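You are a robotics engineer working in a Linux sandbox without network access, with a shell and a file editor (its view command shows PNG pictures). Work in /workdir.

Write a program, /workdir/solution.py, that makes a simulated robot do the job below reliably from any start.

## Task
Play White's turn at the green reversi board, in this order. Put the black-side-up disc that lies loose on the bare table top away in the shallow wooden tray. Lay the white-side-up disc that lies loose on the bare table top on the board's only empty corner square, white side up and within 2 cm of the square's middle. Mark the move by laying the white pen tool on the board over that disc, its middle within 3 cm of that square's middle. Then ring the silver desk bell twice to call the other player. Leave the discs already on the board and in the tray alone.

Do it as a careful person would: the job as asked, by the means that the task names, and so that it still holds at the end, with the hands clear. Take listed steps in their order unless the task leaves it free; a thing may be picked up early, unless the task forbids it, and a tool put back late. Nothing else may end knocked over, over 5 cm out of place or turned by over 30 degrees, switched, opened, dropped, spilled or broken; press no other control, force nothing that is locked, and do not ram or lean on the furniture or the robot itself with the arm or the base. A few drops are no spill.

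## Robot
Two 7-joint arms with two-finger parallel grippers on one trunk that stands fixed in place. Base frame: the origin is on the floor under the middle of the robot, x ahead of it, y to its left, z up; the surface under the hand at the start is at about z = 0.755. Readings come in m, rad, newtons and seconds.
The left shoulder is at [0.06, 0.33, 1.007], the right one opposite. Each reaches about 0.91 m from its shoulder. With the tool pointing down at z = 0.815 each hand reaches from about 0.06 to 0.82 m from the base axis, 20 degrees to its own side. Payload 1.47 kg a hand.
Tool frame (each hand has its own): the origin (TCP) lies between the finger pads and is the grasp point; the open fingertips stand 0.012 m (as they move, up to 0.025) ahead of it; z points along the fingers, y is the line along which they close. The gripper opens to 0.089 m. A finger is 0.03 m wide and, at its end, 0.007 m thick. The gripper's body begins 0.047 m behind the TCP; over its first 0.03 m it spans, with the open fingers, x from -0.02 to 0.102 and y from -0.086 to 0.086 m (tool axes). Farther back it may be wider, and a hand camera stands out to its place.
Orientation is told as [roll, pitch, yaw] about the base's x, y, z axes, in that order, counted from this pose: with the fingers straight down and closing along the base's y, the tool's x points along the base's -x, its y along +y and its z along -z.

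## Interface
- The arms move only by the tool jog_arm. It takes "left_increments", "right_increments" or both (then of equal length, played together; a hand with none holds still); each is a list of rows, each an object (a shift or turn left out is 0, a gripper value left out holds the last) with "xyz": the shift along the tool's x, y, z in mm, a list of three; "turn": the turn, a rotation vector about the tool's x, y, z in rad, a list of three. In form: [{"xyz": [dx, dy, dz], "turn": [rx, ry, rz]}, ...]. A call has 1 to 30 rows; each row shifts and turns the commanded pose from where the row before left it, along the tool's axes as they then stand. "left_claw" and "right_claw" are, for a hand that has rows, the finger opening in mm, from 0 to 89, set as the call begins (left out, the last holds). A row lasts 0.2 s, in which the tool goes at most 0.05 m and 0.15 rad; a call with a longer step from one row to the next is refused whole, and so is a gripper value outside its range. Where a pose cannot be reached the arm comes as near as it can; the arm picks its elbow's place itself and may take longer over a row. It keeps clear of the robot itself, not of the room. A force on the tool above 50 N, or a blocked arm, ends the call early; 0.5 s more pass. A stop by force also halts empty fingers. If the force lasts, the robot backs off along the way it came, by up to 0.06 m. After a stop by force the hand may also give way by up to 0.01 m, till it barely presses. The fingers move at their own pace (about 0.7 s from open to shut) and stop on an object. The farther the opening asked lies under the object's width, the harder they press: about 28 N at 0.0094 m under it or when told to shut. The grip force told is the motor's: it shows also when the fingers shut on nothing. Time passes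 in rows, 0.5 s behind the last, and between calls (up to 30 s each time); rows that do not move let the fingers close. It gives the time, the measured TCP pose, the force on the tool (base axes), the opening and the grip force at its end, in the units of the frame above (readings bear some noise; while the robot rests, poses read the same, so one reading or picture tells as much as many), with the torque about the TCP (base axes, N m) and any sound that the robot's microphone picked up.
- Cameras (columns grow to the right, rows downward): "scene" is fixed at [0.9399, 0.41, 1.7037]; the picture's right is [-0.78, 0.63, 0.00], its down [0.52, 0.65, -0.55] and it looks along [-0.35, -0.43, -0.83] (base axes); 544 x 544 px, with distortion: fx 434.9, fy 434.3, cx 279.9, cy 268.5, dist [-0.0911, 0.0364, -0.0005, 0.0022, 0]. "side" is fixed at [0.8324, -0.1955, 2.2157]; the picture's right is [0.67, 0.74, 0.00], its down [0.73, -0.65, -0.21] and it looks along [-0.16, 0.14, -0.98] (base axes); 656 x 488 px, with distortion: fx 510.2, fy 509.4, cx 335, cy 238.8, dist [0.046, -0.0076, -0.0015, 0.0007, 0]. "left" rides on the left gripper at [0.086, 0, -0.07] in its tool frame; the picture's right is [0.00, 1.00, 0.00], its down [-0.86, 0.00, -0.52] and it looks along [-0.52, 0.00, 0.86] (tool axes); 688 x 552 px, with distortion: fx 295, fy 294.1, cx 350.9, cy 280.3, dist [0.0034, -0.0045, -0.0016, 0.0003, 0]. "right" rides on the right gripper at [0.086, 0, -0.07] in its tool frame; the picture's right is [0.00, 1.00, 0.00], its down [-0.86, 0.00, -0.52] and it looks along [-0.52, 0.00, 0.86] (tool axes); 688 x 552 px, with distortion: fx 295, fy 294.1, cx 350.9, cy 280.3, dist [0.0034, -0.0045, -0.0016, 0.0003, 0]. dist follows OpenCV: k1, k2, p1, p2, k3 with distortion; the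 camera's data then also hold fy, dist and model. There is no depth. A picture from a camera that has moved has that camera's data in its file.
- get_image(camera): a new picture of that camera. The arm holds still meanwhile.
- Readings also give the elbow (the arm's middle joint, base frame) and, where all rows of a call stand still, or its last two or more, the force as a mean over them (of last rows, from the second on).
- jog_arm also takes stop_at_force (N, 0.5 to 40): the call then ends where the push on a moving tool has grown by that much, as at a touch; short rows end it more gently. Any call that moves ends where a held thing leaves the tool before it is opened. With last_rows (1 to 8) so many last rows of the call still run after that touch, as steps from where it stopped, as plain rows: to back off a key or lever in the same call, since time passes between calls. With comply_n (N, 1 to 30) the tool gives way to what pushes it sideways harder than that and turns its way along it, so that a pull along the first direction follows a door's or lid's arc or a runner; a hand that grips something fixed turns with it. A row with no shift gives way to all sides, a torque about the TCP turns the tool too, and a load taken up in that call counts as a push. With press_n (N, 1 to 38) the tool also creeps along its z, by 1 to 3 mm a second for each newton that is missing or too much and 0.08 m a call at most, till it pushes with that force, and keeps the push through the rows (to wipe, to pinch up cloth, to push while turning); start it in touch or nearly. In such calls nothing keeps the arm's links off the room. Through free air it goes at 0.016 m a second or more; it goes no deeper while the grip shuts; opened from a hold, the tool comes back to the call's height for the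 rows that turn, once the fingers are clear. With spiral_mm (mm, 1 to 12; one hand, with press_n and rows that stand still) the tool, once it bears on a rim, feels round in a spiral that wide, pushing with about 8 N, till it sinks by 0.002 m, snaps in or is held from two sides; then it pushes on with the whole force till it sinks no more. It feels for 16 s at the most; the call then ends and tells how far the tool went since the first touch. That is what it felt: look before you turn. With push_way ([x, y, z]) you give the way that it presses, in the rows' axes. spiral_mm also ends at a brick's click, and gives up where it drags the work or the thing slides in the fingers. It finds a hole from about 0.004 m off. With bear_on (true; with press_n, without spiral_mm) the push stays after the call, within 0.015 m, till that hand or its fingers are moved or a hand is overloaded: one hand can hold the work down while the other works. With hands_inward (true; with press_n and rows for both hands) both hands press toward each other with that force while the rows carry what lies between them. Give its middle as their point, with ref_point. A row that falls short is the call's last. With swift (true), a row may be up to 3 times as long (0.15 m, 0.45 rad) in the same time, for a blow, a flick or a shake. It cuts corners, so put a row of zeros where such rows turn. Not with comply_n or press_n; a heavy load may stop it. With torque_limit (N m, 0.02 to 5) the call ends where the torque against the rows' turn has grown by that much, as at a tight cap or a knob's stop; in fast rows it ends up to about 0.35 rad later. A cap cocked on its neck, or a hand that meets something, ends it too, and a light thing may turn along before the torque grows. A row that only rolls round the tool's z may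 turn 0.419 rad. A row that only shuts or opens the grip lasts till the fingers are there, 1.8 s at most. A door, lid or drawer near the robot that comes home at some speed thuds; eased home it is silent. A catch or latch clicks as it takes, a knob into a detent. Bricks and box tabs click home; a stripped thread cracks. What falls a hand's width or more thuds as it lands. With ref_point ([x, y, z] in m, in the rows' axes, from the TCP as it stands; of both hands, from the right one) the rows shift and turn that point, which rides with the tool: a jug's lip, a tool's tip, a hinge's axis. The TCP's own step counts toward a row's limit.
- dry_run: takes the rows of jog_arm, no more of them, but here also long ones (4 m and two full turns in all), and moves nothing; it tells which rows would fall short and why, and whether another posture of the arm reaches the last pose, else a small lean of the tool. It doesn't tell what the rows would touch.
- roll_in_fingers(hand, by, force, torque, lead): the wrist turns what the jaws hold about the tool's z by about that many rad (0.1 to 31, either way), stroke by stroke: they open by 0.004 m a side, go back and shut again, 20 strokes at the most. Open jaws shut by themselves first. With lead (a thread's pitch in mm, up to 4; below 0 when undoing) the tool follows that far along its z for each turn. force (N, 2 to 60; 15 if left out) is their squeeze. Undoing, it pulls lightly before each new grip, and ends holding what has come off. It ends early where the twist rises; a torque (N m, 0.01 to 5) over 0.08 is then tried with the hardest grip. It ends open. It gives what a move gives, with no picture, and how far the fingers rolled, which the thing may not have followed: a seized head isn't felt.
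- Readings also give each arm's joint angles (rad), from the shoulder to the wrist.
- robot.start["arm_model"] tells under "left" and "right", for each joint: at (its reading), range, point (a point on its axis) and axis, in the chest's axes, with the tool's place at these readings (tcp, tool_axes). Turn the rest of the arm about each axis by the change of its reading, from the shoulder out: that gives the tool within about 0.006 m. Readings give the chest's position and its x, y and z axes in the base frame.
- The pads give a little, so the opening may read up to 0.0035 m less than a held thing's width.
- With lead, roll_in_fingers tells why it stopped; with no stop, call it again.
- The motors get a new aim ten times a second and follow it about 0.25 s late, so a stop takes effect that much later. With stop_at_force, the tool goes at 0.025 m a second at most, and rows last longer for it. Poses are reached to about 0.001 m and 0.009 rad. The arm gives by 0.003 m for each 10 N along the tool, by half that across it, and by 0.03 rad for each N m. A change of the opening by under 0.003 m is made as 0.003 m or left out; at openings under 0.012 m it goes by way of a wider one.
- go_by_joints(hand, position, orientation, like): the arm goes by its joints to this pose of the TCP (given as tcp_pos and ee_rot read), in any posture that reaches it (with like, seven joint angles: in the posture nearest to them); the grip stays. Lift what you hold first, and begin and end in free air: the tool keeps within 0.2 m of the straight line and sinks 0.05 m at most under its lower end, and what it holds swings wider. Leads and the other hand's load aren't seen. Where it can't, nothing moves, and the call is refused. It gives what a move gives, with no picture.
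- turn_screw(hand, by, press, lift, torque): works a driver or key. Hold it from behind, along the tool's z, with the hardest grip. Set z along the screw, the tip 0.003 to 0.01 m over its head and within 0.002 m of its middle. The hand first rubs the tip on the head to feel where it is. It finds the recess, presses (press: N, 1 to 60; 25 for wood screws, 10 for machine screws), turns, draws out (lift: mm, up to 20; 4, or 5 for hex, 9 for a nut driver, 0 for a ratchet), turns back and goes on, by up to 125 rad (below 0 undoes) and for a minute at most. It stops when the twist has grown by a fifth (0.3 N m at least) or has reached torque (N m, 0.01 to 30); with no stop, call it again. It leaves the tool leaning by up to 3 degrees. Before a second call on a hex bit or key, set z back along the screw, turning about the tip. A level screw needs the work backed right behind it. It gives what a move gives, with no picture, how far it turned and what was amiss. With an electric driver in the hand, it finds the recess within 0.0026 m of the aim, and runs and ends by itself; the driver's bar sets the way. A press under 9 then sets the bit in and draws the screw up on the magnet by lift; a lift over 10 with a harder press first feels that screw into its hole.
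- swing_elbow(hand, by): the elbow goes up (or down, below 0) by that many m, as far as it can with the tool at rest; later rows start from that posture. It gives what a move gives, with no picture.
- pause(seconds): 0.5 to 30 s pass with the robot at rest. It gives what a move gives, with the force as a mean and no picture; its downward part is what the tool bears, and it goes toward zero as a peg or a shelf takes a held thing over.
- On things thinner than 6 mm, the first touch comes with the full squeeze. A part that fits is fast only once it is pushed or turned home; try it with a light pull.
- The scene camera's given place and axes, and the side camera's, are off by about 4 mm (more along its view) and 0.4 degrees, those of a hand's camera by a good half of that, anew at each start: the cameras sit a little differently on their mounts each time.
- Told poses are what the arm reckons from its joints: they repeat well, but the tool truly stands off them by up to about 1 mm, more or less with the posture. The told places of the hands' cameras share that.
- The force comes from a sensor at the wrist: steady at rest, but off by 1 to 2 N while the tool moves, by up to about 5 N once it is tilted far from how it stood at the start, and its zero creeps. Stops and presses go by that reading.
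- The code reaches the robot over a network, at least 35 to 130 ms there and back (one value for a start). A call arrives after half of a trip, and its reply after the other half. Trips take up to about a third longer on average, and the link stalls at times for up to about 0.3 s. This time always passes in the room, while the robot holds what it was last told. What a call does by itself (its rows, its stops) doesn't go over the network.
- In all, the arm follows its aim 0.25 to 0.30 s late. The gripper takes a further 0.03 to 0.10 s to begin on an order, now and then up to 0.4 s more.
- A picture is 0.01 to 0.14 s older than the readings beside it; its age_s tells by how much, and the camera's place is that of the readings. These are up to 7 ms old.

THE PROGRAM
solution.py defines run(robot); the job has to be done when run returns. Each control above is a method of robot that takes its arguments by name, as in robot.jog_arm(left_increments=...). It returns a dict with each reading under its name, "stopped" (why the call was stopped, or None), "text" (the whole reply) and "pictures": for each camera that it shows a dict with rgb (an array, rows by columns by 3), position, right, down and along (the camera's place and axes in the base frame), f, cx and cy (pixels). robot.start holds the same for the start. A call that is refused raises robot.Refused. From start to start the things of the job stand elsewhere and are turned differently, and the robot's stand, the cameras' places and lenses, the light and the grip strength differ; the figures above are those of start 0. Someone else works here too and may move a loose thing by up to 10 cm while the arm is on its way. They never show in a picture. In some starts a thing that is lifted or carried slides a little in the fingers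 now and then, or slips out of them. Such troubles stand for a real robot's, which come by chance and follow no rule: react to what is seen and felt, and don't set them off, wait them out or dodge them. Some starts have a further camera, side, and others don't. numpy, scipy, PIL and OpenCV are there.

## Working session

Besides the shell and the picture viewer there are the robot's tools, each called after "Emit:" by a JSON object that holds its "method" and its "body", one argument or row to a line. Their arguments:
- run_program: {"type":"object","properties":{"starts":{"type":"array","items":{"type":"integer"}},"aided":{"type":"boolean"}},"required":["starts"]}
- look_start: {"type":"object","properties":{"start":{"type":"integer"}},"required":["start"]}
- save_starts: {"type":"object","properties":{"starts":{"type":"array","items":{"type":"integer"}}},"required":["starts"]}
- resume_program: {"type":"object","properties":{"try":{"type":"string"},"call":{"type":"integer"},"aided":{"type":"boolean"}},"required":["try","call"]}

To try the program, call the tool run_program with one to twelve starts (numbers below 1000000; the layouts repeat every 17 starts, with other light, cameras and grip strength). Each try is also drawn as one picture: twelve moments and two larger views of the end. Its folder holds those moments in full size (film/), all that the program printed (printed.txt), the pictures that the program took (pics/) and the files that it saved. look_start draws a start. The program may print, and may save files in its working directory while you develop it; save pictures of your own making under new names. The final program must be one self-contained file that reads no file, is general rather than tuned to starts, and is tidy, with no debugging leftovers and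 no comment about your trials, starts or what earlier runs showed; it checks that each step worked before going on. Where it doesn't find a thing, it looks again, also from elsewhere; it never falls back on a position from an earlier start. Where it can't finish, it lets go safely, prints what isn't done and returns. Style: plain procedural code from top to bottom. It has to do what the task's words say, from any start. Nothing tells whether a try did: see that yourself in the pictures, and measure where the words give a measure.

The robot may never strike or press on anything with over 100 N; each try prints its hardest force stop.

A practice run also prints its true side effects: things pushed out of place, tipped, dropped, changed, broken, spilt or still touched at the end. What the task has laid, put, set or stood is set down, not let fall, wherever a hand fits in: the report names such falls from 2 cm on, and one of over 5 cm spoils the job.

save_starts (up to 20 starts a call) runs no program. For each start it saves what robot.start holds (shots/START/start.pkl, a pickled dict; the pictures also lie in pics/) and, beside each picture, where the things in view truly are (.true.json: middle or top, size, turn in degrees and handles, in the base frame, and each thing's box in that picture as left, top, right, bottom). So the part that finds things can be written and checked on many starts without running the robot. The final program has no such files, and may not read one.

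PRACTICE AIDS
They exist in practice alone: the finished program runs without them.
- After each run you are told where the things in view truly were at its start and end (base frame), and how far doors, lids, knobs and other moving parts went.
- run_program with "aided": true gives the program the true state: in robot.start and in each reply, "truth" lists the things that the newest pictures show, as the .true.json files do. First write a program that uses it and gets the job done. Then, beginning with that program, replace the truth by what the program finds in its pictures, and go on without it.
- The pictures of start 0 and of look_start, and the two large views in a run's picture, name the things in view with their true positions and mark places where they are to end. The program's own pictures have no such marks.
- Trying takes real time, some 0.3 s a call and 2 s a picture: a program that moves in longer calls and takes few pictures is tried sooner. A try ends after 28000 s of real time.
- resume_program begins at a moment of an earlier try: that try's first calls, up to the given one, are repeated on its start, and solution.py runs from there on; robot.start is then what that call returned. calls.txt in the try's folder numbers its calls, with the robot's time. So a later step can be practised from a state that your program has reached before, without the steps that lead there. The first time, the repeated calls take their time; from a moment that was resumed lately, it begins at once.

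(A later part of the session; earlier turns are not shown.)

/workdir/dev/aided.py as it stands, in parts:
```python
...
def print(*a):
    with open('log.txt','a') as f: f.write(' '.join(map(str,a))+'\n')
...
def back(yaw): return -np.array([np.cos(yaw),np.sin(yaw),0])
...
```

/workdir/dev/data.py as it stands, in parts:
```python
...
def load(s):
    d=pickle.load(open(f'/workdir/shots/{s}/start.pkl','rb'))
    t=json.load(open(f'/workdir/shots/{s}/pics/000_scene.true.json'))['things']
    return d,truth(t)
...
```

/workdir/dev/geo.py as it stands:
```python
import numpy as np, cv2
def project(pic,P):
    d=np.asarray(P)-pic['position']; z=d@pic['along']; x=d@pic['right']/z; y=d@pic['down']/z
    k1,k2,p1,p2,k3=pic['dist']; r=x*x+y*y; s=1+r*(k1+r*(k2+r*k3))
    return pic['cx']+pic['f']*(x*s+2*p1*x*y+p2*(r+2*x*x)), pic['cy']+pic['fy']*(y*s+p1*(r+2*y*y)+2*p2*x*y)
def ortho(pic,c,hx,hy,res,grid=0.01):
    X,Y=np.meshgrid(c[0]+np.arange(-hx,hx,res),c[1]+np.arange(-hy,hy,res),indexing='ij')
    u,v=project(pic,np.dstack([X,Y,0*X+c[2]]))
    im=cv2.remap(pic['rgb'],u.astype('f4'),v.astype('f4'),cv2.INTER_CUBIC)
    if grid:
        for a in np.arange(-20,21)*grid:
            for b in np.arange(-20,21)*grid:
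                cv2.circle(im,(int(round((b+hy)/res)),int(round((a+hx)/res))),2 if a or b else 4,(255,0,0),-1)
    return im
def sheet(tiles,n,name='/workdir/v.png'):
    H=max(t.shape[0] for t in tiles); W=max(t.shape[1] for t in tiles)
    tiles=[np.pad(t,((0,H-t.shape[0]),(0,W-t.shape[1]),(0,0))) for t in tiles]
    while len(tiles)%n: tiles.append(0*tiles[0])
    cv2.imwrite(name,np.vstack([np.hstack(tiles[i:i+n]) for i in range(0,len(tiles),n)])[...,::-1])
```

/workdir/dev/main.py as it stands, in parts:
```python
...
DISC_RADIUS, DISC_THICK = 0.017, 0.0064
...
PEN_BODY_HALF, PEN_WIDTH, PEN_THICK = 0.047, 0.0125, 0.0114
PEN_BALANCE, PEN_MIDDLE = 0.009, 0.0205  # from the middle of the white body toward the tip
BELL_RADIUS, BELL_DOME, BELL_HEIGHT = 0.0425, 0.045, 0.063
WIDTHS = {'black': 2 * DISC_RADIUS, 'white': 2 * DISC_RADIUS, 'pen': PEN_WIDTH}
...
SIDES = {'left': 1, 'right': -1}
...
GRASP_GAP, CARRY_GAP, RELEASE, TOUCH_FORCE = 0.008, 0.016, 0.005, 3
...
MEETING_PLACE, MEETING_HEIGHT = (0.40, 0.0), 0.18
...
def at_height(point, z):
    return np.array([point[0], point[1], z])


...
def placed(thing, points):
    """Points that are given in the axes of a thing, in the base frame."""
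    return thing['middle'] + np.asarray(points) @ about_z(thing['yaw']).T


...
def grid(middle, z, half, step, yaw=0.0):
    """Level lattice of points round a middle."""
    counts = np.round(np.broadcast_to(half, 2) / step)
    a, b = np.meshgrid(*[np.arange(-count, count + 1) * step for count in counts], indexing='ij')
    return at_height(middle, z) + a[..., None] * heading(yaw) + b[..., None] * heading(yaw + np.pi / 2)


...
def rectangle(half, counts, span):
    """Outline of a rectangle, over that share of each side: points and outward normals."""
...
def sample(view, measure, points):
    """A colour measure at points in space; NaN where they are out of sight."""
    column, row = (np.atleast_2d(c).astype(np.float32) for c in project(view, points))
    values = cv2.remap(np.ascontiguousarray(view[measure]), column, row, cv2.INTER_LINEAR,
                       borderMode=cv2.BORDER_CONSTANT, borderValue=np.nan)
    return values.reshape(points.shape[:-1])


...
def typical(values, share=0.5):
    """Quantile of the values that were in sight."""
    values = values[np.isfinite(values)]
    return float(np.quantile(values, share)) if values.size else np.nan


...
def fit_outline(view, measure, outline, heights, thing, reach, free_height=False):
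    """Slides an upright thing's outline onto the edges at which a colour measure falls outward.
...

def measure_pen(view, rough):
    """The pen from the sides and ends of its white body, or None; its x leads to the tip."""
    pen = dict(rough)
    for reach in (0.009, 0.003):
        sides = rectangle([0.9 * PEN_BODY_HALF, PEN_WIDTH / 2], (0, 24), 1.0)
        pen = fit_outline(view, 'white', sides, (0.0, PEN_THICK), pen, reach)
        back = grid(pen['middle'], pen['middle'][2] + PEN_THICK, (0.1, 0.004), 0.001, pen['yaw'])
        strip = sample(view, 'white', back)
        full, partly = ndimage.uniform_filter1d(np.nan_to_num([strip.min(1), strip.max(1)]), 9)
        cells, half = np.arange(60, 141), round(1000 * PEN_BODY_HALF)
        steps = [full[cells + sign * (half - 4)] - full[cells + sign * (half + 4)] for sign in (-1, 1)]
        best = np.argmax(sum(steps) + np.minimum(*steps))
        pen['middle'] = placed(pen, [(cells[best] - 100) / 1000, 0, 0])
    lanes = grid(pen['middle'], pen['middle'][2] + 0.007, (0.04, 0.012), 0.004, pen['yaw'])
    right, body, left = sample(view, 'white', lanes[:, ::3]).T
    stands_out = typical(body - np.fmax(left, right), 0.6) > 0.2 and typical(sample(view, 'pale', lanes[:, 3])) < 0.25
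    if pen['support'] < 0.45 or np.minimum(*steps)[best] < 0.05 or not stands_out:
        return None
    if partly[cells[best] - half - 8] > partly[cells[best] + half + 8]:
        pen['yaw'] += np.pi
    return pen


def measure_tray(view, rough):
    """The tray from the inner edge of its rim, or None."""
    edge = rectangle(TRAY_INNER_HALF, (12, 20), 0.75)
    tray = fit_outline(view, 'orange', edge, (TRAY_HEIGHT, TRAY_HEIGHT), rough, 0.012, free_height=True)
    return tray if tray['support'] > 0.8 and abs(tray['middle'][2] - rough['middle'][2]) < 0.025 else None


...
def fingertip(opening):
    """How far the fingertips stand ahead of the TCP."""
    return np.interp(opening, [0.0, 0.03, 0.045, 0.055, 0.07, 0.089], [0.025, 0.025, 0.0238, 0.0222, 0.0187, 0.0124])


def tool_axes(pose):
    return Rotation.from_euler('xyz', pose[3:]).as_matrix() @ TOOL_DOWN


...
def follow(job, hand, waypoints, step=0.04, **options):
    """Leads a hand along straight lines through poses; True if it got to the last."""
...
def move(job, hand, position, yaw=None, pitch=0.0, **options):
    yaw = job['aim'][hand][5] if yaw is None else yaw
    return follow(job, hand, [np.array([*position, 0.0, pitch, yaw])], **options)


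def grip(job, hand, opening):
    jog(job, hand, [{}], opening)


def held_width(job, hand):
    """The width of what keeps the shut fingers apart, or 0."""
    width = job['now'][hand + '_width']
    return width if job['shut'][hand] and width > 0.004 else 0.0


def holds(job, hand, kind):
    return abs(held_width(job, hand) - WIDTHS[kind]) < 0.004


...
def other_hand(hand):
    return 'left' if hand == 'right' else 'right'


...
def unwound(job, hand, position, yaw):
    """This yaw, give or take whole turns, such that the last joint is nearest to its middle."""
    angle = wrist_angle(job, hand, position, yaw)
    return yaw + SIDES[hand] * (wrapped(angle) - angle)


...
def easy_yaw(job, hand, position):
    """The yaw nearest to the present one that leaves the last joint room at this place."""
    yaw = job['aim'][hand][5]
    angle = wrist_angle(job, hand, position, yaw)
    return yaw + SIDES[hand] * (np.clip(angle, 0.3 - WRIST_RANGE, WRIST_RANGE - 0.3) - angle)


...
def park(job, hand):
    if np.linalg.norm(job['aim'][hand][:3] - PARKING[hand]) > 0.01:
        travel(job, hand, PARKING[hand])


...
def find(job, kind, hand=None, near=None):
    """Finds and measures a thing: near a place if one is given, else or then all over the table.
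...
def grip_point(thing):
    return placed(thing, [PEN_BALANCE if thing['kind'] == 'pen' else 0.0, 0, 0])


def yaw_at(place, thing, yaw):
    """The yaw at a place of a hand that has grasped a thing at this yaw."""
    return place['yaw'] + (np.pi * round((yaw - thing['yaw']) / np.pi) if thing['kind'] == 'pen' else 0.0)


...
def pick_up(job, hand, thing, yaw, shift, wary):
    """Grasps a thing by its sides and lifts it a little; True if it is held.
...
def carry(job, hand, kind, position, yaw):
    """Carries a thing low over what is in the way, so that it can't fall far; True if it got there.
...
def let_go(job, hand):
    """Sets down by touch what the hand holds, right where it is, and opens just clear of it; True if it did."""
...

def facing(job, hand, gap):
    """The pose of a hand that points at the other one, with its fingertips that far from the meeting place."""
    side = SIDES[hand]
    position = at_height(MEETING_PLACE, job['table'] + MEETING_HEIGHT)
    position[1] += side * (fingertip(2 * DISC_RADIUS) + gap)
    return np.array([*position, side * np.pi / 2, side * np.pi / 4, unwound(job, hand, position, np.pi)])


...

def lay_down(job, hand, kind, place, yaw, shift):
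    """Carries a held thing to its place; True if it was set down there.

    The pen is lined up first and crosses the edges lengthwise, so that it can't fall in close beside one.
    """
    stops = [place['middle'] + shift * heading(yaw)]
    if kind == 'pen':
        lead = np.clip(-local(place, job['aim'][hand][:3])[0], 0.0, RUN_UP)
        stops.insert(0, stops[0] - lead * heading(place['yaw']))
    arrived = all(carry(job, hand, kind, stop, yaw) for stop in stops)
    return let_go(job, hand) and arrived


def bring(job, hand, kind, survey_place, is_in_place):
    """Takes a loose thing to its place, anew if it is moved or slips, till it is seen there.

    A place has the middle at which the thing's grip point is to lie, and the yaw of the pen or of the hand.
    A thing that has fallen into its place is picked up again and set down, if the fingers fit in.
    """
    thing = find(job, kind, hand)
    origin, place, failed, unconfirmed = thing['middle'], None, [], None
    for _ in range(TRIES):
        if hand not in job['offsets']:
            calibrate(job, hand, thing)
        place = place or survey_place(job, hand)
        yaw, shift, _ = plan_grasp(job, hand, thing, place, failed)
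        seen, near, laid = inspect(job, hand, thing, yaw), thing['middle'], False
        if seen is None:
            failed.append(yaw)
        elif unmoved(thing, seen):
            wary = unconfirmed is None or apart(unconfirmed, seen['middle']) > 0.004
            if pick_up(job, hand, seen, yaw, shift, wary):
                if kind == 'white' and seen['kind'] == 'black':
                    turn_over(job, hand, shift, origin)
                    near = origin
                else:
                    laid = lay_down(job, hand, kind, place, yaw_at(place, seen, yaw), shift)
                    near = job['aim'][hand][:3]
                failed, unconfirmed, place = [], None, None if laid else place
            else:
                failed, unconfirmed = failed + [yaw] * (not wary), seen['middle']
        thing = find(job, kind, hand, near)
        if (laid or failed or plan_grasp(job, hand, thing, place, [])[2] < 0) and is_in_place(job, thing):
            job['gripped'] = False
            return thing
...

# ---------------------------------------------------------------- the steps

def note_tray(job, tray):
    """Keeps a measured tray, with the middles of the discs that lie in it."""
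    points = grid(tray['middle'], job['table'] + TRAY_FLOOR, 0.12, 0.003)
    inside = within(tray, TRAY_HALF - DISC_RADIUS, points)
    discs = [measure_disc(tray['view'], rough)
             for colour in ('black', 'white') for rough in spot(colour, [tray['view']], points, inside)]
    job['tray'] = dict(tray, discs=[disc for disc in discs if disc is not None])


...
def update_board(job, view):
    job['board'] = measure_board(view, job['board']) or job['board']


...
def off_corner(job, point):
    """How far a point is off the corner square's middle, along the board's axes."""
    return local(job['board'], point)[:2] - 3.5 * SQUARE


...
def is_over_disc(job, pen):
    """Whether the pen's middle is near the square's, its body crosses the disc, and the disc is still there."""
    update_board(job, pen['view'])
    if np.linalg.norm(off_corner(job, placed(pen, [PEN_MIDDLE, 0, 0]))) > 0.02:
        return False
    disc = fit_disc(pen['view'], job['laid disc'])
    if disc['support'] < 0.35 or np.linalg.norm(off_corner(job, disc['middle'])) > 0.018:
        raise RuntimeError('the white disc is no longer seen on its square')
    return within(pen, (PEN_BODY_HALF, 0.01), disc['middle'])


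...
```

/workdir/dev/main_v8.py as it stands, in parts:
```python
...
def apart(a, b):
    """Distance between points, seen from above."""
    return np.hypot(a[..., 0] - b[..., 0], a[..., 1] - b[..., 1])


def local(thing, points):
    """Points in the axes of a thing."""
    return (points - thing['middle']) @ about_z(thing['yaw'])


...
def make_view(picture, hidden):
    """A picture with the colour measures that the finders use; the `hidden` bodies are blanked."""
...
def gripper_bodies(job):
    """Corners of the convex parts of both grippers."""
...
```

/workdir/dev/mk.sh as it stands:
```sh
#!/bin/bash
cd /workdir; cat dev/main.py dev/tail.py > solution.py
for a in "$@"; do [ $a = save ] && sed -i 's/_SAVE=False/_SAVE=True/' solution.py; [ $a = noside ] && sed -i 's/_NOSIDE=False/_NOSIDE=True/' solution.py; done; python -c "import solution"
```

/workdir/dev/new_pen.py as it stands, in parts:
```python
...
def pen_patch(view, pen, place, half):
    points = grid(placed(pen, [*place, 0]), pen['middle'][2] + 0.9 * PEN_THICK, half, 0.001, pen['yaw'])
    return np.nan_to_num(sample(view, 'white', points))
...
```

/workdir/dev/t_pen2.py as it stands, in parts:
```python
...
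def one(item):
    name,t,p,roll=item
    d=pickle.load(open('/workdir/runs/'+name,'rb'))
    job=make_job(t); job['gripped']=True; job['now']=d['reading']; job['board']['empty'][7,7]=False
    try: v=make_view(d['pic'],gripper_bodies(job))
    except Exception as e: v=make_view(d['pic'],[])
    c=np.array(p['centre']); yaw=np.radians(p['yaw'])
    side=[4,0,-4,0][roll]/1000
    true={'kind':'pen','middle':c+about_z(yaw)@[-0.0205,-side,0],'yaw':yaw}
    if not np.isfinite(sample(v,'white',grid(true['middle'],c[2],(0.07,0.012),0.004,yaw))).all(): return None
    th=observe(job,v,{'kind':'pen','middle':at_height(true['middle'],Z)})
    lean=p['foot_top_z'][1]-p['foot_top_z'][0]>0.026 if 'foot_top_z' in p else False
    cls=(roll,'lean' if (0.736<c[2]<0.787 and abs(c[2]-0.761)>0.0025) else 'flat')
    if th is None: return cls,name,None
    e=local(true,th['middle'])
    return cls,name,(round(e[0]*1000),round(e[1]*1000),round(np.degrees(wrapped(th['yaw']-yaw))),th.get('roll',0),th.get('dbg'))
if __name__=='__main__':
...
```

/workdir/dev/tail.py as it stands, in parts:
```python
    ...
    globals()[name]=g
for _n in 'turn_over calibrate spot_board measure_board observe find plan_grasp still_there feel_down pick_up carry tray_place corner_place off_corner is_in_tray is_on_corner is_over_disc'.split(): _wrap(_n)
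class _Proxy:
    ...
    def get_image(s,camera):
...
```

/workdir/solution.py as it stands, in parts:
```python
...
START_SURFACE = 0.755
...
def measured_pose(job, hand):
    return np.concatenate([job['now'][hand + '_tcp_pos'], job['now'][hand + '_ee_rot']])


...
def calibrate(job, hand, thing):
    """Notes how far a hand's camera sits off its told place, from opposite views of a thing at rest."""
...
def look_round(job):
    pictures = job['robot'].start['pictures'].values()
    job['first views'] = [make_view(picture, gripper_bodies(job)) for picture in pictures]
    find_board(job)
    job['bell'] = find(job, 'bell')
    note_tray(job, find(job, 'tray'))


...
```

View /workdir/m1.png

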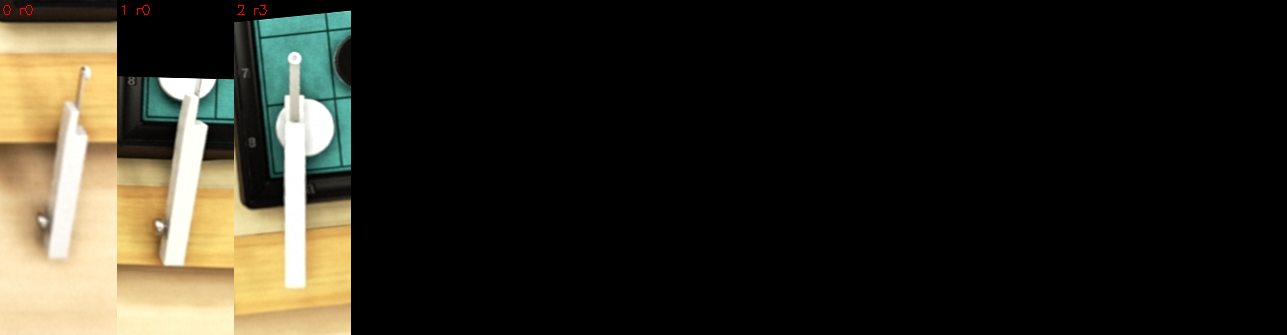

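```bash
cd /workdir/dev && python - <<'E'
s=open('main.py').read()
def rep(a,b):
    global s
    assert s.count(a)==1,(s.count(a),a); s=s.replace(a,b)
rep("PEN_BALANCE, PEN_MIDDLE = 0.009, 0.0205  # from the middle of the white body toward the tip",
    "PEN_BALANCE, PEN_MIDDLE, PEN_KNOB = 0.009, 0.0205, -0.021  # from the white body's middle toward the tip")
a=s.index('def measure_pen('); b=s.index('def measure_tray(')
s=s[:a]+'''def pen_patch(view, pen, along, across, half):
    """The 'white' measure on a patch at a place on the pen's back."""
    middle = placed(pen, [along, across, 0.9 * PEN_THICK])
    return np.nan_to_num(sample(view, 'white', grid(middle, middle[2], half, 0.001, pen['yaw'])))


def measure_pen(view, rough):
    """The pen from the sides and ends of its white body, or None; its x leads to the tip.

    The body looks shorter if it leans and longer if it has rolled onto its side. Toward the tip
    it goes on as a stub, which is on the left unless the pen has rolled.
    """
    pen = dict(rough)
    for reach in (0.009, 0.003):
        sides = rectangle([0.9 * PEN_BODY_HALF, PEN_WIDTH / 2], (0, 24), 1.0)
        pen = fit_outline(view, 'white', sides, (0.0, PEN_THICK), pen, reach)
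        full = ndimage.uniform_filter1d(pen_patch(view, pen, 0.0, 0.0, (0.11, 0.004)).min(1), 9)
        cells, halves = np.meshgrid(np.arange(70, 151), round(1000 * PEN_BODY_HALF) + np.arange(-4, 9, 4))
        steps = [full[cells + sign * (halves - 4)] - full[cells + sign * (halves + 4)] for sign in (-1, 1)]
        best = np.unravel_index(np.argmax(sum(steps) + np.minimum(*steps)), cells.shape)
        pen['middle'], half = placed(pen, [(cells[best] - 110) / 1000, 0, 0]), halves[best] / 1000
    lanes = grid(pen['middle'], pen['middle'][2] + 0.007, (0.04, 0.012), 0.004, pen['yaw'])
    right, body, left = sample(view, 'white', lanes[:, ::3]).T
    stands_out = typical(body - np.fmax(left, right), 0.6) > 0.2 and typical(sample(view, 'pale', lanes[:, 3])) < 0.25
    if pen['support'] < 0.45 or np.minimum(*steps)[best] < 0.05 or not stands_out:
        return None
    behind, ahead = (pen_patch(view, pen, sign * (half + 0.01), 0.0, (0.006, 0.007)) for sign in (-1, 1))
    if np.ptp(np.median(behind, axis=0)) > np.ptp(np.median(ahead, axis=0)):
        pen['yaw'] += np.pi
    right, left = (pen_patch(view, pen, half + 0.008, across, (0.003, 0.001)).mean() for across in (-0.004, 0.004))
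    pen['middle'] = placed(pen, [PEN_BODY_HALF - half, 0, 0])
    rear = pen_patch(view, pen, PEN_KNOB, 0.0, (0.018, 0.003)).mean(1)
    return {**pen, 'stub on right': right > left + 0.1, 'knob up': rear.min() < 0.85 * np.median(rear)}


'''+s[b:]
a=s.index('def facing('); b=s.index('def lay_down(')
old_turn=s[a:b]
s=s[:a]+s[b:]
rep('def bring(job, hand, kind, survey_place, is_in_place):','''# ---------------------------------------------------------------- righting what has fallen on a wrong face

def facing(job, hand, gap, twist=np.pi / 4):
    """The pose of a hand that points at the other one, with its fingertips that far from the meeting place."""
    side = SIDES[hand]
    position = at_height(MEETING_PLACE, job['table'] + MEETING_HEIGHT)
    position[1] += side * (fingertip(2 * DISC_RADIUS) + gap)
    return np.array([*position, side * np.pi / 2, side * twist, unwound(job, hand, position, np.pi)])


def pointing_down(pose):
    return pose * [1, 1, 1, 0, 0, 1]


def hand_over(job, giver, kind):
    """Shuts the other hand on a held thing; if it has it, the giver opens, else it opens again. Gives the keeper."""
    taker = other_hand(giver)
    grip(job, taker, 0.0)
    keeper = taker if holds(job, taker, kind) else giver
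    grip(job, other_hand(keeper), WIDTHS[kind] + 2 * GRASP_GAP)
    return keeper


def turn_over(job, giver, shift, point):
    """Passes a held disc to the other hand, which so has its other side up, and sets it down at a point."""
    taker, keeper = other_hand(giver), giver
    poses = {hand: [facing(job, hand, gap) for gap in (0.12, -0.003)] for hand in SIDES}
    for hand in (giver, taker):
        poses[hand].insert(0, pointing_down(poses[hand][0]))
    poses[giver][-1][:3] -= shift * tool_axes(poses[giver][-1])[:, 0]
    move(job, giver, at_height(job['aim'][giver], poses[giver][0][2]))
    if (follow(job, giver, poses[giver])
            and follow(job, taker, poses[taker][:-1], opening=2 * (DISC_RADIUS + GRASP_GAP))
            and follow(job, taker, poses[taker][-1:], step=0.005, stop_at_force=2 * TOUCH_FORCE)):
        keeper = hand_over(job, giver, 'white')
    follow(job, other_hand(keeper), poses[other_hand(keeper)][1::-1])
    park(job, other_hand(keeper))
    follow(job, keeper, poses[keeper][1::-1])
    carry(job, keeper, 'white', point, easy_yaw(job, keeper, point))
    let_go(job, keeper)


def pen_roll(job, hand, pen):
    """By how many quarter turns about its length the pen just picked up has rolled; on its side it feels thinner."""
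    if held_width(job, hand) < PEN_THICK + 0.0003:
        return 1 if pen['knob up'] else -1
    return 2 if pen['stub on right'] else 0


def twist_pen(job, giver, roll):
    """Offers the held pen's rear end to the other hand, which twists it back by that many quarter turns."""
    taker, side, twist = other_hand(giver), SIDES[giver], np.copysign(np.pi / 4, roll)
    position = at_height(MEETING_PLACE, job['table'] + MEETING_HEIGHT)
    offer = np.array([*position, side * np.pi / 4, 0.0, unwound(job, giver, position, -side * np.pi / 2)])
    offer[:3] -= (fingertip(PEN_WIDTH) - PEN_THICK / 2) * tool_axes(offer)[:, 2]
    far, before, after = (facing(job, taker, *how) for how in ((0.12, twist), (0.035, twist), (0.035, -twist)))
    move(job, giver, at_height(job['aim'][giver], offer[2]))
    if (follow(job, giver, [pointing_down(offer), offer])
            and follow(job, taker, [pointing_down(far), far], opening=PEN_WIDTH + 2 * GRASP_GAP)):
        for _ in range(abs(roll)):
            if not follow(job, taker, [before], step=0.005, stop_at_force=2 * TOUCH_FORCE):
                break
            if hand_over(job, giver, 'pen') == giver:
                break
            follow(job, taker, [after])
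            if hand_over(job, taker, 'pen') == taker:
                raise RuntimeError('the pen tool could not be taken back from the other hand')
    follow(job, taker, [np.array([*far[:3], *job['aim'][taker][3:]]), pointing_down(far)])
    park(job, taker)
    follow(job, giver, [pointing_down(offer)])


def roll_back(job, hand, home, yaw, shift):
    """Rights a held pen: lays it flat at its home, takes it with the camera over its tip, and has it twisted."""
    if lay_down(job, hand, 'pen', home, yaw, shift):
        pen = find(job, 'pen', hand, home['middle'])
        if pick_up(job, hand, pen, pen['yaw'] + np.pi, 0.0, wary=True):
            if pen_roll(job, hand, pen):
                twist_pen(job, hand, pen_roll(job, hand, pen))
            lay_down(job, hand, 'pen', home, home['yaw'] + np.pi, 0.0)


# ---------------------------------------------------------------- the steps

def bring(job, hand, kind, survey_place, is_in_place):''')
rep('''# ---------------------------------------------------------------- the steps

def note_tray''','def note_tray')
rep("origin, place, failed, unconfirmed = thing['middle'], None, [], None","home, place, failed, unconfirmed = dict(thing, middle=grip_point(thing)), None, [], None")
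rep('''            if pick_up(job, hand, seen, yaw, shift, wary):
                if kind == 'white' and seen['kind'] == 'black':
                    turn_over(job, hand, shift, origin)
                    near = origin
                else:
''','''            may_have_fallen = job['gripped']
            if pick_up(job, hand, seen, yaw, shift, wary):
                if kind == 'white' and seen['kind'] == 'black':
                    turn_over(job, hand, shift, home['middle'])
                    near = home['middle']
                elif kind == 'pen' and may_have_fallen and pen_roll(job, hand, seen):
                    roll_back(job, hand, home, yaw_at(home, seen, yaw), shift)
                    near = job['aim'][hand][:3]
                else:
''')
rep('''    """Whether the pen's middle is near the square's, its body crosses the disc, and the disc is still there."""
    update_board(job, pen['view'])
    if np.linalg.norm(off_corner(job, placed(pen, [PEN_MIDDLE, 0, 0]))) > 0.02:''','''    """Whether the pen lies right side up, its middle near the square's, its body across the disc that is still there."""
    update_board(job, pen['view'])
    if pen['stub on right'] or np.linalg.norm(off_corner(job, placed(pen, [PEN_MIDDLE, 0, 0]))) > 0.02:''')
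open('main.py','w').write(s)
E
python -c "import main"; awk 'length>120' main.py | cut -c1-60
python - <<'E'
s=open('/workdir/dev/t_pen2.py').read()
s=s.replace("th.get('roll',0)","('R' if th['stub on right'] else 'L')+('k' if th['knob up'] else '-')")
open('/workdir/dev/t_pen2.py','w').write(s)
E
python t_pen2.py; cat t_fp.py | head -30
```

```text
    """Whether the pen lies right side up, its middle near t
(0, 'flat') 262 none 0 flip 0 off 0 along med/max 1.0 6 roll {'L-': 262}
(0, 'lean') 102 none 2 flip 0 off 0 along med/max 4.0 13 roll {'L-': 100}
(1, 'flat') 11 none 0 flip 0 off 0 along med/max 3.0 4 roll {'Lk': 10, 'Rk': 1}
(1, 'lean') 20 none 0 flip 0 off 0 along med/max 3.0 6 roll {'Lk': 10, 'Rk': 10}
(2, 'flat') 7 none 0 flip 0 off 0 along med/max 0.0 2 roll {'R-': 7}
(3, 'flat') 26 none 0 flip 0 off 2 along med/max -2.0 5 roll {'L-': 18, 'R-': 6}
(3, 'lean') 6 none 0 flip 0 off 0 along med/max 0.5 3 roll {'L-': 6}
from harness import *
from geo import sheet,ortho
from multiprocessing import Pool
kinds=sys.argv[2:] or ['black','white','pen','tray','bell']
def one(run):
    rng=np.random.default_rng(1); out=[]
    for f,d,t in pics(run):
        if d['cam'] not in('left','right') or not 0.98<d['pic']['position'][2]<1.04: continue
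        tcp=np.array(d['reading'][d['cam']+'_tcp_pos']); v=make_view(d['pic'],bodies(d['reading']))
        for kind in kinds:
            th=true_thing(t,kind); job=make_job(t)
            job['gripped']=True
            if kind=='black' and t['white'][2]>0.77 or kind=='white' and apart(t['pen'],t['white'])<0.04: continue
            if kind=='pen' and t['white'][2]>0.77: job['board']['empty'][7,7]=False
            if kind=='black': job['tray']['discs']=job['tray']['discs']
            hit=False
            if kind in('black','white') and t['white_t'] not in(0,None): continue
            for c in spot(kind,[v],*search_area(job,kind,tcp+rng.uniform(-.01,.01,3),0.2))[:4]:
                m=MEASURES[kind](v,c)
                if m is None or abs(m['middle'][2]-level_of(job,m))>0.025: continue
                if apart(m['middle'],th['middle'])<0.012: hit=hit or m['support']
                else: out.append(('FP',kind,f,m['support'],m['middle'],ortho(d['pic'],m['middle']+[0,0,.006],.075,.075,.001,0)))
            if apart(th['middle'],tcp)<0.07: out.append(('TP' if hit else 'MISS',kind+('+' if th['middle'][2]>Z+.003 else ''),f,hit,th['middle'],ortho(d['pic'],th['middle']+[0,0,.006],.075,.075,.001,0)))
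    return out
if __name__=='__main__':
    runs=[r[14:] for r in sorted(glob.glob('/workdir/runs/'+sys.argv[1]))]
    with Pool(2) as p: R=sum(p.map(one,runs),[])
    for key in sorted({r[:2] for r in R}):
        a=np.array([r[3] for r in R if r[:2]==key],float); print(key,len(a),np.quantile(a,[0,.05,.5,1]).round(2))
    bad=sorted([r for r in R if r[0]!='TP' or r[3]<0.72 and r[1]!='bell'],key=lambda r:r[0]); T=[]
```

```bash
cd /workdir/dev && python - <<'E'
s=open('main.py').read()
def rep(a,b):
    global s
    assert s.count(a)==1,(s.count(a),a); s=s.replace(a,b)
rep("if hand_over(job, taker, 'pen') == taker:","if hand_over(job, taker, 'pen') == taker and holds(job, taker, 'pen'):")
rep('''"""Whether the pen lies right side up, its middle near the square's, its body across the disc that is still there."""''','''"""Whether the pen lies right side up, with its middle near the square's and its body across the disc."""''')
open('main.py','w').write(s)
s=open('tail.py').read()
s=s.replace("'turn_over calibrate","'pen_roll hand_over twist_pen roll_back turn_over calibrate")
open('tail.py','w').write(s)
E
ls -d ../runs/*/ | while read r; do ls $r | grep -q '_x_' && echo -n "$(basename $r | cut -c1-3) "; done | tr ' ' '\n' | uniq -c | tr '\n' ' '; time python t_fp.py '01[0-4]*' pen | head -12
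```

```text
      3 011      12 012       8 013       4 014       8 015       2 016       8 017       4 018       6 019       2 020       4 021       6 022       2 023       8 024       8 025 ('TP', 'pen') 93 [0.75 0.91 1.   1.  ]
('TP', 'pen+') 54 [0.69 0.71 0.81 1.  ]
real	0m45.297s
user	1m20.214s
sys	0m1.443s
```

```bash
cd /workdir && cat > dev/exp_twist.py <<'E'

def _tilt(job,hand):
    r=job['robot'].r.get_image(camera=hand); p=[x for x in r['truth'] if x['name']=='pen tool']
    return p[0].get('tilt') if p else None
def _run(robot):
    job = {'robot': robot, 'now': robot.start, 'table': START_SURFACE, 'offsets': {},
           'waiting': [], 'gripped': False, 'shut': dict.fromkeys(SIDES, False), 'clicks': 0}
    job['aim'] = {hand: measured_pose(job, hand) for hand in SIDES}
    look_round(job); hand=_HAND
    pen=find(job,'pen',hand); calibrate(job,hand,pen); pen=find(job,'pen',hand,pen['middle']); home=dict(pen,middle=grip_point(pen))
    for roll in _ROLLS:
        pen=find(job,'pen',hand,home['middle']); ok=pick_up(job,hand,pen,pen['yaw']+np.pi,0.0,True)
        if not ok: print('no pick'); continue
        twist_pen(job,hand,-roll); lay_down(job,hand,'pen',home,home['yaw']+np.pi,0.0)
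        pen=find(job,'pen',hand,home['middle']); t0=_tilt(job,hand)
        ok=pick_up(job,hand,pen,pen['yaw'],0.0,True); r=pen_roll(job,hand,pen); c0=job['now']['clock']
        roll_back(job,hand,home,home['yaw'],0.0)
        pen=find(job,'pen',hand,job['aim'][hand][:3])
        print('made',roll,'tilt',t0,'felt',r,'-> tilt',_tilt(job,hand),'time',round(job['now']['clock']-c0))
    for hand in SIDES: park(job,hand)
E
dev/mk.sh save; cat dev/exp_twist.py >> solution.py; echo "_HAND='right'; _ROLLS=[1,-1,2]" >> solution.py; python -c "import solution"
```

```text
(no output)
```

Emit:
{"method": "run_program", "body": {
  "starts": [165],
  "aided": true
}}

```text
start 165: the program ran to its end; ended at 154 s after 102 calls; force stops 0; side effects: pen tool tipped; picture: runs/034_start165/film.png
truly, at the start (base frame, m): reversi disc middle [0.41, 0.133, 0.728], turned 93.0 degrees; disc tray top [0.545, 0.15, 0.729], turned -90.0 degrees; reversi disc middle [0.392, -0.026, 0.728], turned 124.0 degrees; board square a eight top [0.603, -0.103, 0.778], turned -90.0 degrees; pen tool middle [0.286, -0.061, 0.73], turned -90.0 degrees; reversi board middle [0.75, -0.25, 0.769], turned -90.0 degrees; bell plunger middle [0.74, 0.12, 0.783], slid to -0.0 (shut 0.0, open 0.005); reversi disc middle [0.563, 0.2, 0.733], turned -90.0 degrees; reversi disc middle [0.529, 0.15, 0.733], turned -40.0 degrees; reversi disc middle [0.602, -0.189, 0.781], turned 78.0 degrees; disc tray middle [0.545, 0.15, 0.733], turned -90.0 degrees; reversi disc middle [0.601, -0.228, 0.781], turned -171.0 degrees; reversi disc middle [0.604, -0.271, 0.781], turned -60.0 degrees; reversi disc middle [0.645, -0.143, 0.781], turned 179.0 degrees; reversi disc middle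 [0.643, -0.187, 0.781], turned -70.0 degrees; reversi disc middle [0.562, 0.1, 0.733], turned 10.0 degrees
truly, at the end (base frame, m): reversi disc middle [0.41, 0.133, 0.728], turned 93.0 degrees; disc tray top [0.545, 0.15, 0.729], turned -90.0 degrees; reversi disc middle [0.392, -0.026, 0.728], turned 124.0 degrees; board square a eight top [0.603, -0.103, 0.778], turned -90.0 degrees; pen tool middle [0.283, -0.062, 0.735], turned -90.0 degrees; reversi board middle [0.75, -0.25, 0.769], turned -90.0 degrees; bell plunger middle [0.74, 0.12, 0.783], slid to -0.0 (shut 0.0, open 0.005); hand gel cap middle [0.508, -0.63, 0.805], turned -70.0 degrees; hand gel bottle middle [0.508, -0.63, 0.764], turned -70.0 degrees; tablet middle [0.608, -0.657, 0.801], turned -118.0 degrees; reversi disc middle [0.605, -0.399, 0.781], turned 88.0 degrees; reversi disc middle [0.603, -0.354, 0.781], turned 51.0 degrees; tablet stand middle [0.608, -0.657, 0.775], turned -118.0 degrees; reversi disc middle [0.646, -0.4, 0.781], turned -77.0 degrees; reversi disc middle [0.601, -0.313, 0.781], turned -23.0 degrees; reversi disc middle [0.645, -0.357, 0.781], turned 14.0 degrees
truly, parts that move: bell plunger slides from 0 (shut) to 5 (open) mm: -0 at the start, -0 to -0 on the way, -0 at the end; zero key slides from 0 (shut) to 2 (open) mm: -0 at the start, -0 to -0 on the way, -0 at the end; count key slides from 0 (shut) to 3 (open) mm: -0 at the start, -0 to -0 on the way, -0 at the end
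made 1 tilt 90 felt 1 -> tilt 90 time 20
no pick
no pick
```

```bash
cd /workdir && grep -v "observe\|spot_board\|measure_board" runs/034_start165/log.txt | awk '$1>55' | cut -c1-175 | head -75
```

```text
  55.1    jog right 24 [0.2832, -0.0507, 0.783] [0.001, 0.0, 1.569] w 0.0288 g 0.1 q7 1.588  
  55.1    pic 16 right
  55.1 still_there . right <pen [0.2828, -0.042, 0.7286] yaw=4.712 s=1.00> -> True
  58.5    jog right 14 [0.283, -0.0507, 0.7496] [0.001, 0.0, 1.569] w 0.0288 g 0.0 q7 1.553  stopped in row 13 (right hand): the force on the tool changed by as much as was as
  58.5 feel_down . right [0.2828, -0.051, 0.7286] 0.7286 -> 0.7246
  58.5    pic 17 right
  58.5 still_there . right <pen [0.2828, -0.042, 0.7286] yaw=4.712 s=1.00> -> True
  59.5    jog right 1 [0.2831, -0.051, 0.7505] [0.001, 0.0, 1.569] w 0.0288 g 0.0 q7 1.553  
  60.5    jog right 1 [0.2831, -0.051, 0.7504] [0.001, 0.0, 1.569] w 0.0124 g 23.2 q7 1.553  
  61.4    jog right 1 [0.2825, -0.051, 0.7623] [0.001, 0.0, 1.569] w 0.0124 g 23.3 q7 1.569  
  61.4 pick_up . right <pen [0.2828, -0.042, 0.7286] yaw=4.712 s=1.00> 7.8534 0.0000 True -> True
  63.6    jog right 4 [0.282, -0.0506, 0.9178] [0.001, 0.0, 1.569] w 0.0124 g 23.0 q7 1.691  
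  66.5    jog right 9 [0.3859, 0.0008, 0.9186] [-0.794, 0.0, 1.575] w 0.0124 g 23.0 q7 2.096  
  72.8    jog left 28 [0.4003, 0.1446, 0.9037] [1.571, -0.789, -3.14] w 0.0283 g 0.0 q7 -0.148  
  77.6    jog left 17 [0.3995, 0.0604, 0.9024] [1.569, -0.787, -3.138] w 0.0283 g 0.0 q7 -0.276  
  78.7    jog left 1 [0.3998, 0.061, 0.9024] [1.573, -0.787, -3.14] w 0.0127 g 23.1 q7 -0.276  
  79.7    jog right 1 [0.3857, 0.0003, 0.9183] [-0.789, 0.002, 1.574] w 0.0288 g 0.1 q7 2.093  
  79.7 hand_over . right pen -> left
  82.8    jog left 12 [0.3998, 0.0598, 0.9037] [1.564, 0.781, 3.135] w 0.0127 g 23.0 q7 -1.532  
  83.8    jog right 1 [0.3855, 0.0002, 0.9179] [-0.787, 0.002, 1.575] w 0.0112 g 22.9 q7 2.093  
  84.8    jog left 1 [0.4002, 0.06, 0.9037] [1.565, 0.78, 3.138] w 0.0288 g 0.0 q7 -1.532  
  84.8 hand_over . left pen -> right
  89.8    jog left 21 [0.3998, 0.1458, 0.9032] [0.003, -0.004, -3.14] w 0.0288 g 0.2 q7 0.506  
  90.8    jog left 2 [0.3996, 0.1456, 0.9442] [0.003, -0.002, -3.14] w 0.0288 g 0.0 q7 0.508  
  93.6    jog left 10 [0.3397, 0.52, 0.9805] [-0.003, -0.002, -3.142] w 0.0888 g 0.1 q7 -0.253  
  95.5    jog right 6 [0.3853, 0.0007, 0.9184] [0.002, 0.002, 1.573] w 0.0112 g 22.8 q7 1.918  
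  95.5 twist_pen . right -1 -> None
  98.1    jog right 10 [0.2824, 0.0009, 0.766] [-0.001, 0.0, 1.571] w 0.0112 g 23.2 q7 1.918  
  98.1 carry . right pen [0.2829, 0.0003, 0.7286] 7.8528 -> True
  99.6    jog right 4 [0.2824, -0.0512, 0.7651] [0.001, 0.0, 1.572] w 0.0112 g 23.1 q7 1.85  
  99.6 carry . right pen [0.2829, -0.051, 0.7286] 7.8528 -> True
 101.5    jog right 10 [0.2828, -0.0503, 0.7515] [0.001, 0.002, 1.572] w 0.0112 g 22.6 q7 1.813  stopped in row 7 (right hand): the force on the tool changed by as much as was
 101.5 feel_down . right [0.2827, -0.0511, 0.7654] 0.7246 -> 0.7265
 102.6    jog right 1 [0.2828, -0.0503, 0.7514] [0.001, 0.002, 1.572] w 0.0163 g 0.0 q7 1.813  
 104.2    jog right 5 [0.2818, -0.0519, 0.944] [-0.003, -0.005, 1.569] w 0.0163 g 0.1 q7 1.876  
 105.6    jog right 1 [0.2823, -0.0259, 0.9445] [0.0, -0.002, 1.569] w 0.0888 g 0.0 q7 1.923  
 105.6    pic 18 right
 105.6       TRUTH pen [0.283, -0.062, 0.735] yaw -90.0 tilt 90
 106.6    jog right 1 [0.2829, -0.0169, 0.9447] [0.0, -0.002, 1.571] w 0.0888 g 0.1 q7 1.937  
 106.6    pic 19 right
 106.6 find . pen right [0.2829, -0.051, 0.7286] -> <pen [0.2827, -0.042, 0.7246] yaw=4.712 s=0.98>
 112.4    jog right 24 [0.2831, -0.0509, 0.779] [-0.003, 0.002, -1.573] w 0.0288 g 0.0 q7 -0.829  
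 112.4    pic 20 right
 112.4 still_there . right <pen [0.2827, -0.042, 0.7246] yaw=4.712 s=0.98> -> True
 115.5    jog right 14 [0.2832, -0.0517, 0.7497] [-0.002, 0.002, -1.576] w 0.0288 g 0.2 q7 -1.063  stopped in row 12 (right hand): the force on the tool changed by as much as 
 115.5 feel_down . right [0.2827, -0.051, 0.7246] 0.7246 -> 0.7247
 115.5    pic 21 right
 115.5 still_there . right <pen [0.2827, -0.042, 0.7246] yaw=4.712 s=0.98> -> True
 116.5    jog right 1 [0.2828, -0.0506, 0.7507] [-0.003, 0.003, -1.574] w 0.0288 g 0.1 q7 -1.056  
 117.5    jog right 1 [0.2828, -0.0506, 0.7508] [0.009, 0.0, -1.576] w 0.0112 g 22.8 q7 -1.037  
 118.4    jog right 1 [0.2823, -0.0508, 0.7624] [0.009, -0.003, -1.574] w 0.0112 g 23.3 q7 -0.951  
 118.4 pick_up . right <pen [0.2827, -0.042, 0.7246] yaw=4.712 s=0.98> 4.7117 0.0000 True -> True
 118.4 pen_roll . right <pen [0.2827, -0.042, 0.7246] yaw=4.712 s=0.98> -> 1
 119.5    jog right 2 [0.2823, -0.0504, 0.7661] [0.0, -0.005, -1.567] w 0.0112 g 22.6 q7 -0.942  
 119.5 carry . right pen [0.2829, -0.0509, 0.7286] 4.7112 -> True
 120.5    jog right 2 [0.2824, -0.0504, 0.766] [0.0, -0.005, -1.567] w 0.0112 g 23.3 q7 -0.942  
 120.5 carry . right pen [0.2829, -0.051, 0.7286] 4.7112 -> True
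 122.5    jog right 10 [0.2831, -0.0507, 0.751] [0.005, 0.005, -1.568] w 0.0112 g 22.9 q7 -1.051  stopped in row 7 (right hand): the force on the tool changed by as much as wa
 122.5 feel_down . right [0.2827, -0.0508, 0.7657] 0.7246 -> 0.7260
 123.6    jog right 1 [0.2831, -0.0507, 0.751] [-0.003, 0.002, -1.567] w 0.0163 g 0.0 q7 -1.054  
 125.5    jog right 5 [0.2836, -0.05, 0.9437] [0.0, 0.005, -1.569] w 0.0163 g 0.1 q7 -0.293  
 126.8    jog right 1 [0.2829, -0.0766, 0.9446] [-0.001, -0.004, -1.571] w 0.0888 g 0.2 q7 -0.3  
 126.8    pic 22 right
 127.9    jog right 1 [0.2836, -0.0699, 0.9447] [-0.001, -0.004, -1.569] w 0.0888 g 0.1 q7 -0.302  
 127.9    pic 23 right
 127.9 find . pen right [0.2829, -0.051, 0.7286] -> <pen [0.2833, -0.044, 0.7246] yaw=4.713 s=1.00>
 133.5    jog right 24 [0.2824, -0.0526, 0.7784] [0.007, 0.002, 1.571] w 0.0283 g 0.1 q7 2.431  
 133.5    pic 24 right
 133.5 still_there . right <pen [0.2833, -0.044, 0.7246] yaw=4.713 s=1.00> -> False
 133.5 pick_up . right <pen [0.2833, -0.044, 0.7246] yaw=4.713 s=1.00> 7.8544 0.0000 -> False
 133.5 roll_back . right <pen [0.2829, -0.051, 0.7286] yaw=4.711 s=1.00> 4.7112 0.0000 -> None
 135.3    jog right 5 [0.2832, -0.0534, 0.9443] [0.005, -0.002, 1.573] w 0.0283 g 0.1 q7 2.642  
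 136.7    jog right 1 [0.28, -0.0262, 0.9441] [-0.002, -0.002, 1.705] w 0.0883 g 0.1 q7 2.532  
 136.7    pic 25 right
 137.9    jog right 2 [0.2737, -0.017, 0.9452] [0.007, 0.0, 1.904] w 0.0883 g 0.0 q7 2.349  
```

View /workdir/runs/034_start165/film.png

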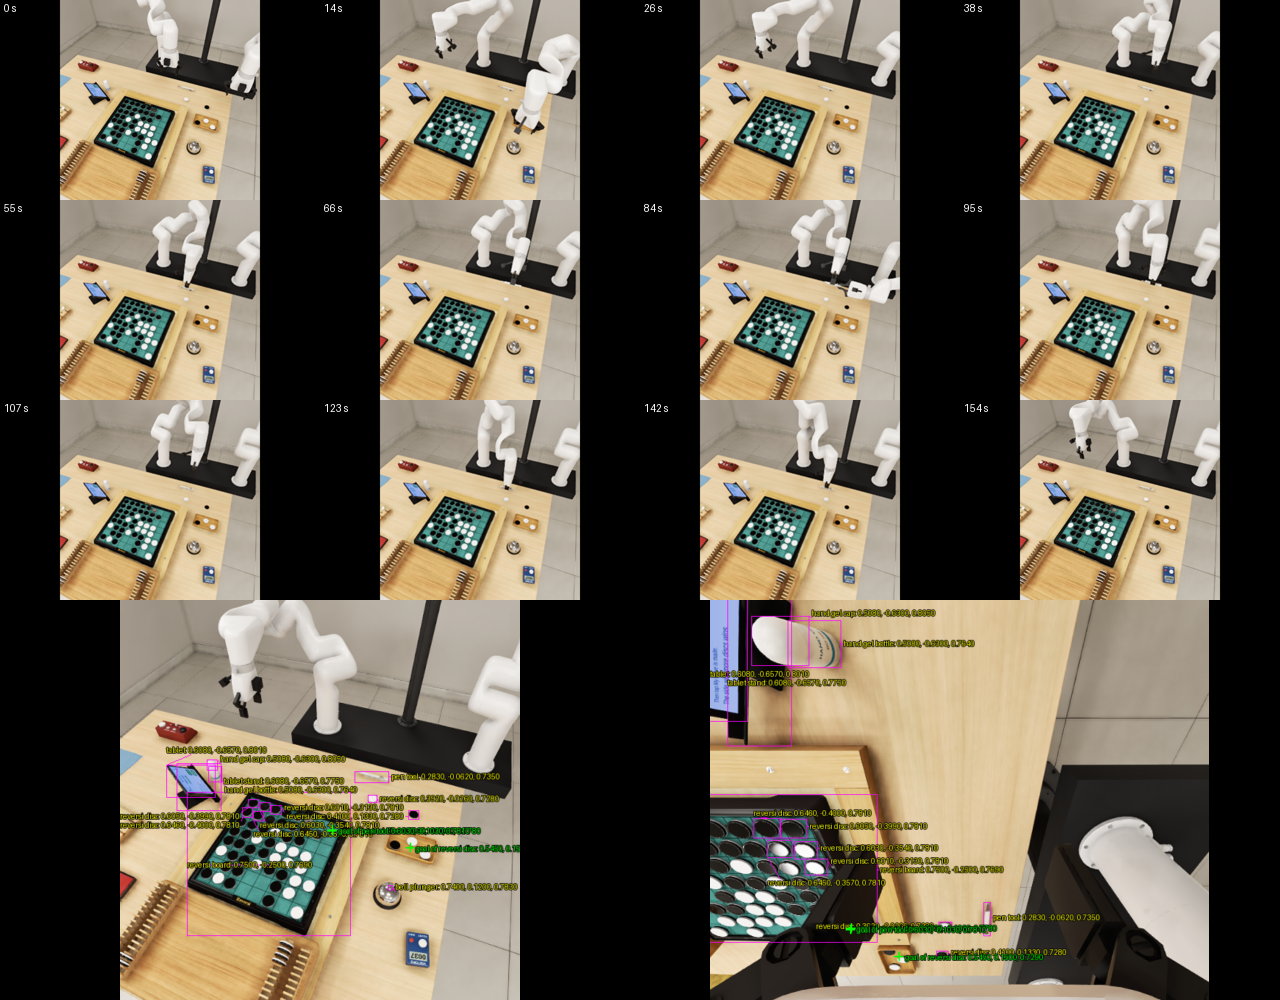

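```bash
cd /workdir/dev && cat > t_still.py <<'E'
from harness import *
import main_v8 as OLD, collections, cv2
from multiprocessing import Pool
def one(run):
    out=[]; log=open('/workdir/runs/'+run+'/log.txt').read().split('\n'); n=None
    for line in log:
        m=re.search(r'pic (\d+) (\w+)',line)
        if m: n=m
        m=re.search(r'still_there \. (\w+) <pen \[(.*?)\] yaw=(\S+) .*-> (\w+)',line)
        if m:
            try: d=pickle.load(open(f'/workdir/runs/{run}/p{int(n[1]):02d}_x_{n[2]}.pkl','rb'))
            except FileNotFoundError: continue
            th={'kind':'pen','middle':np.array(eval(m[2])),'yaw':float(m[3])}
            v=make_view(d['pic'],gripper_bodies({'now':d['reading']}))
            p=[x for x in d['truth'] if x['name']=='pen tool']
            tilt=(p[0].get('tilt') or 0) if p else -1
            there=bool(p) and apart(np.array(p[0]['centre']),placed(th,[0.0205,0,0]))<0.016
            res=[]
            for mod in (OLD,M):
                f=mod.measure_pen(v,th); res.append(None if f is None else np.round(1000*local(th,f['middle'])[:2]).astype(int).tolist())
            out.append((run,int(n[1]),tilt,there,*res))
    return out
if __name__=='__main__':
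    runs=[r[14:] for r in sorted(glob.glob('/workdir/runs/0[1-3]*')) if glob.glob(r+'/p*_x_*.pkl') and glob.glob(r+'/log.txt')]
    R=sum(Pool(2).map(one,runs),[])
    ok=lambda r: r is not None and np.hypot(*r)<8
    C=collections.Counter(('flat' if t<8 else 'lean' if t<45 else 'rolled',th,ok(a),ok(b)) for _,_,t,th,a,b in R)
    for k in sorted(C): print(k,C[k])
    for r in R:
        if r[3] and not ok(r[5]) and (ok(r[4]) or r[2]>45) or not r[3] and ok(r[5]): print(r)
E
python t_still.py | cut -c1-100 | head -50
```

```text
('flat', np.False_, False, False) 2
('flat', np.True_, np.True_, np.False_) 3
('flat', np.True_, np.True_, np.True_) 178
('lean', np.True_, np.False_, np.False_) 6
('lean', np.True_, False, np.True_) 11
('lean', np.True_, np.True_, np.True_) 3
('rolled', np.True_, False, np.False_) 7
('rolled', np.True_, False, np.True_) 3
('rolled', np.True_, np.True_, np.False_) 1
('rolled', np.True_, np.True_, np.True_) 6
('023_start136', 44, 0, np.True_, [-3, -1], [-8, -1])
('024_start136', 39, 0, np.True_, [-2, -1], [-8, -1])
('024_start136', 44, 0, np.True_, [-2, -2], [-8, -2])
('024_start143', 78, 90, np.True_, None, [-13, 2])
('025_start139', 56, 90, np.True_, None, [-9, -1])
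('025_start140', 53, 90, np.True_, None, None)
('025_start140', 61, 90, np.True_, None, None)
('025_start144', 143, 90, np.True_, [-7, 2], [-12, 3])
('034_start165', 24, 90, np.True_, [20, 1], [23, 1])
('034_start165', 29, 90, np.True_, [22, 1], [25, 1])
('034_start165', 32, 90, np.True_, [21, 1], [24, 1])
```

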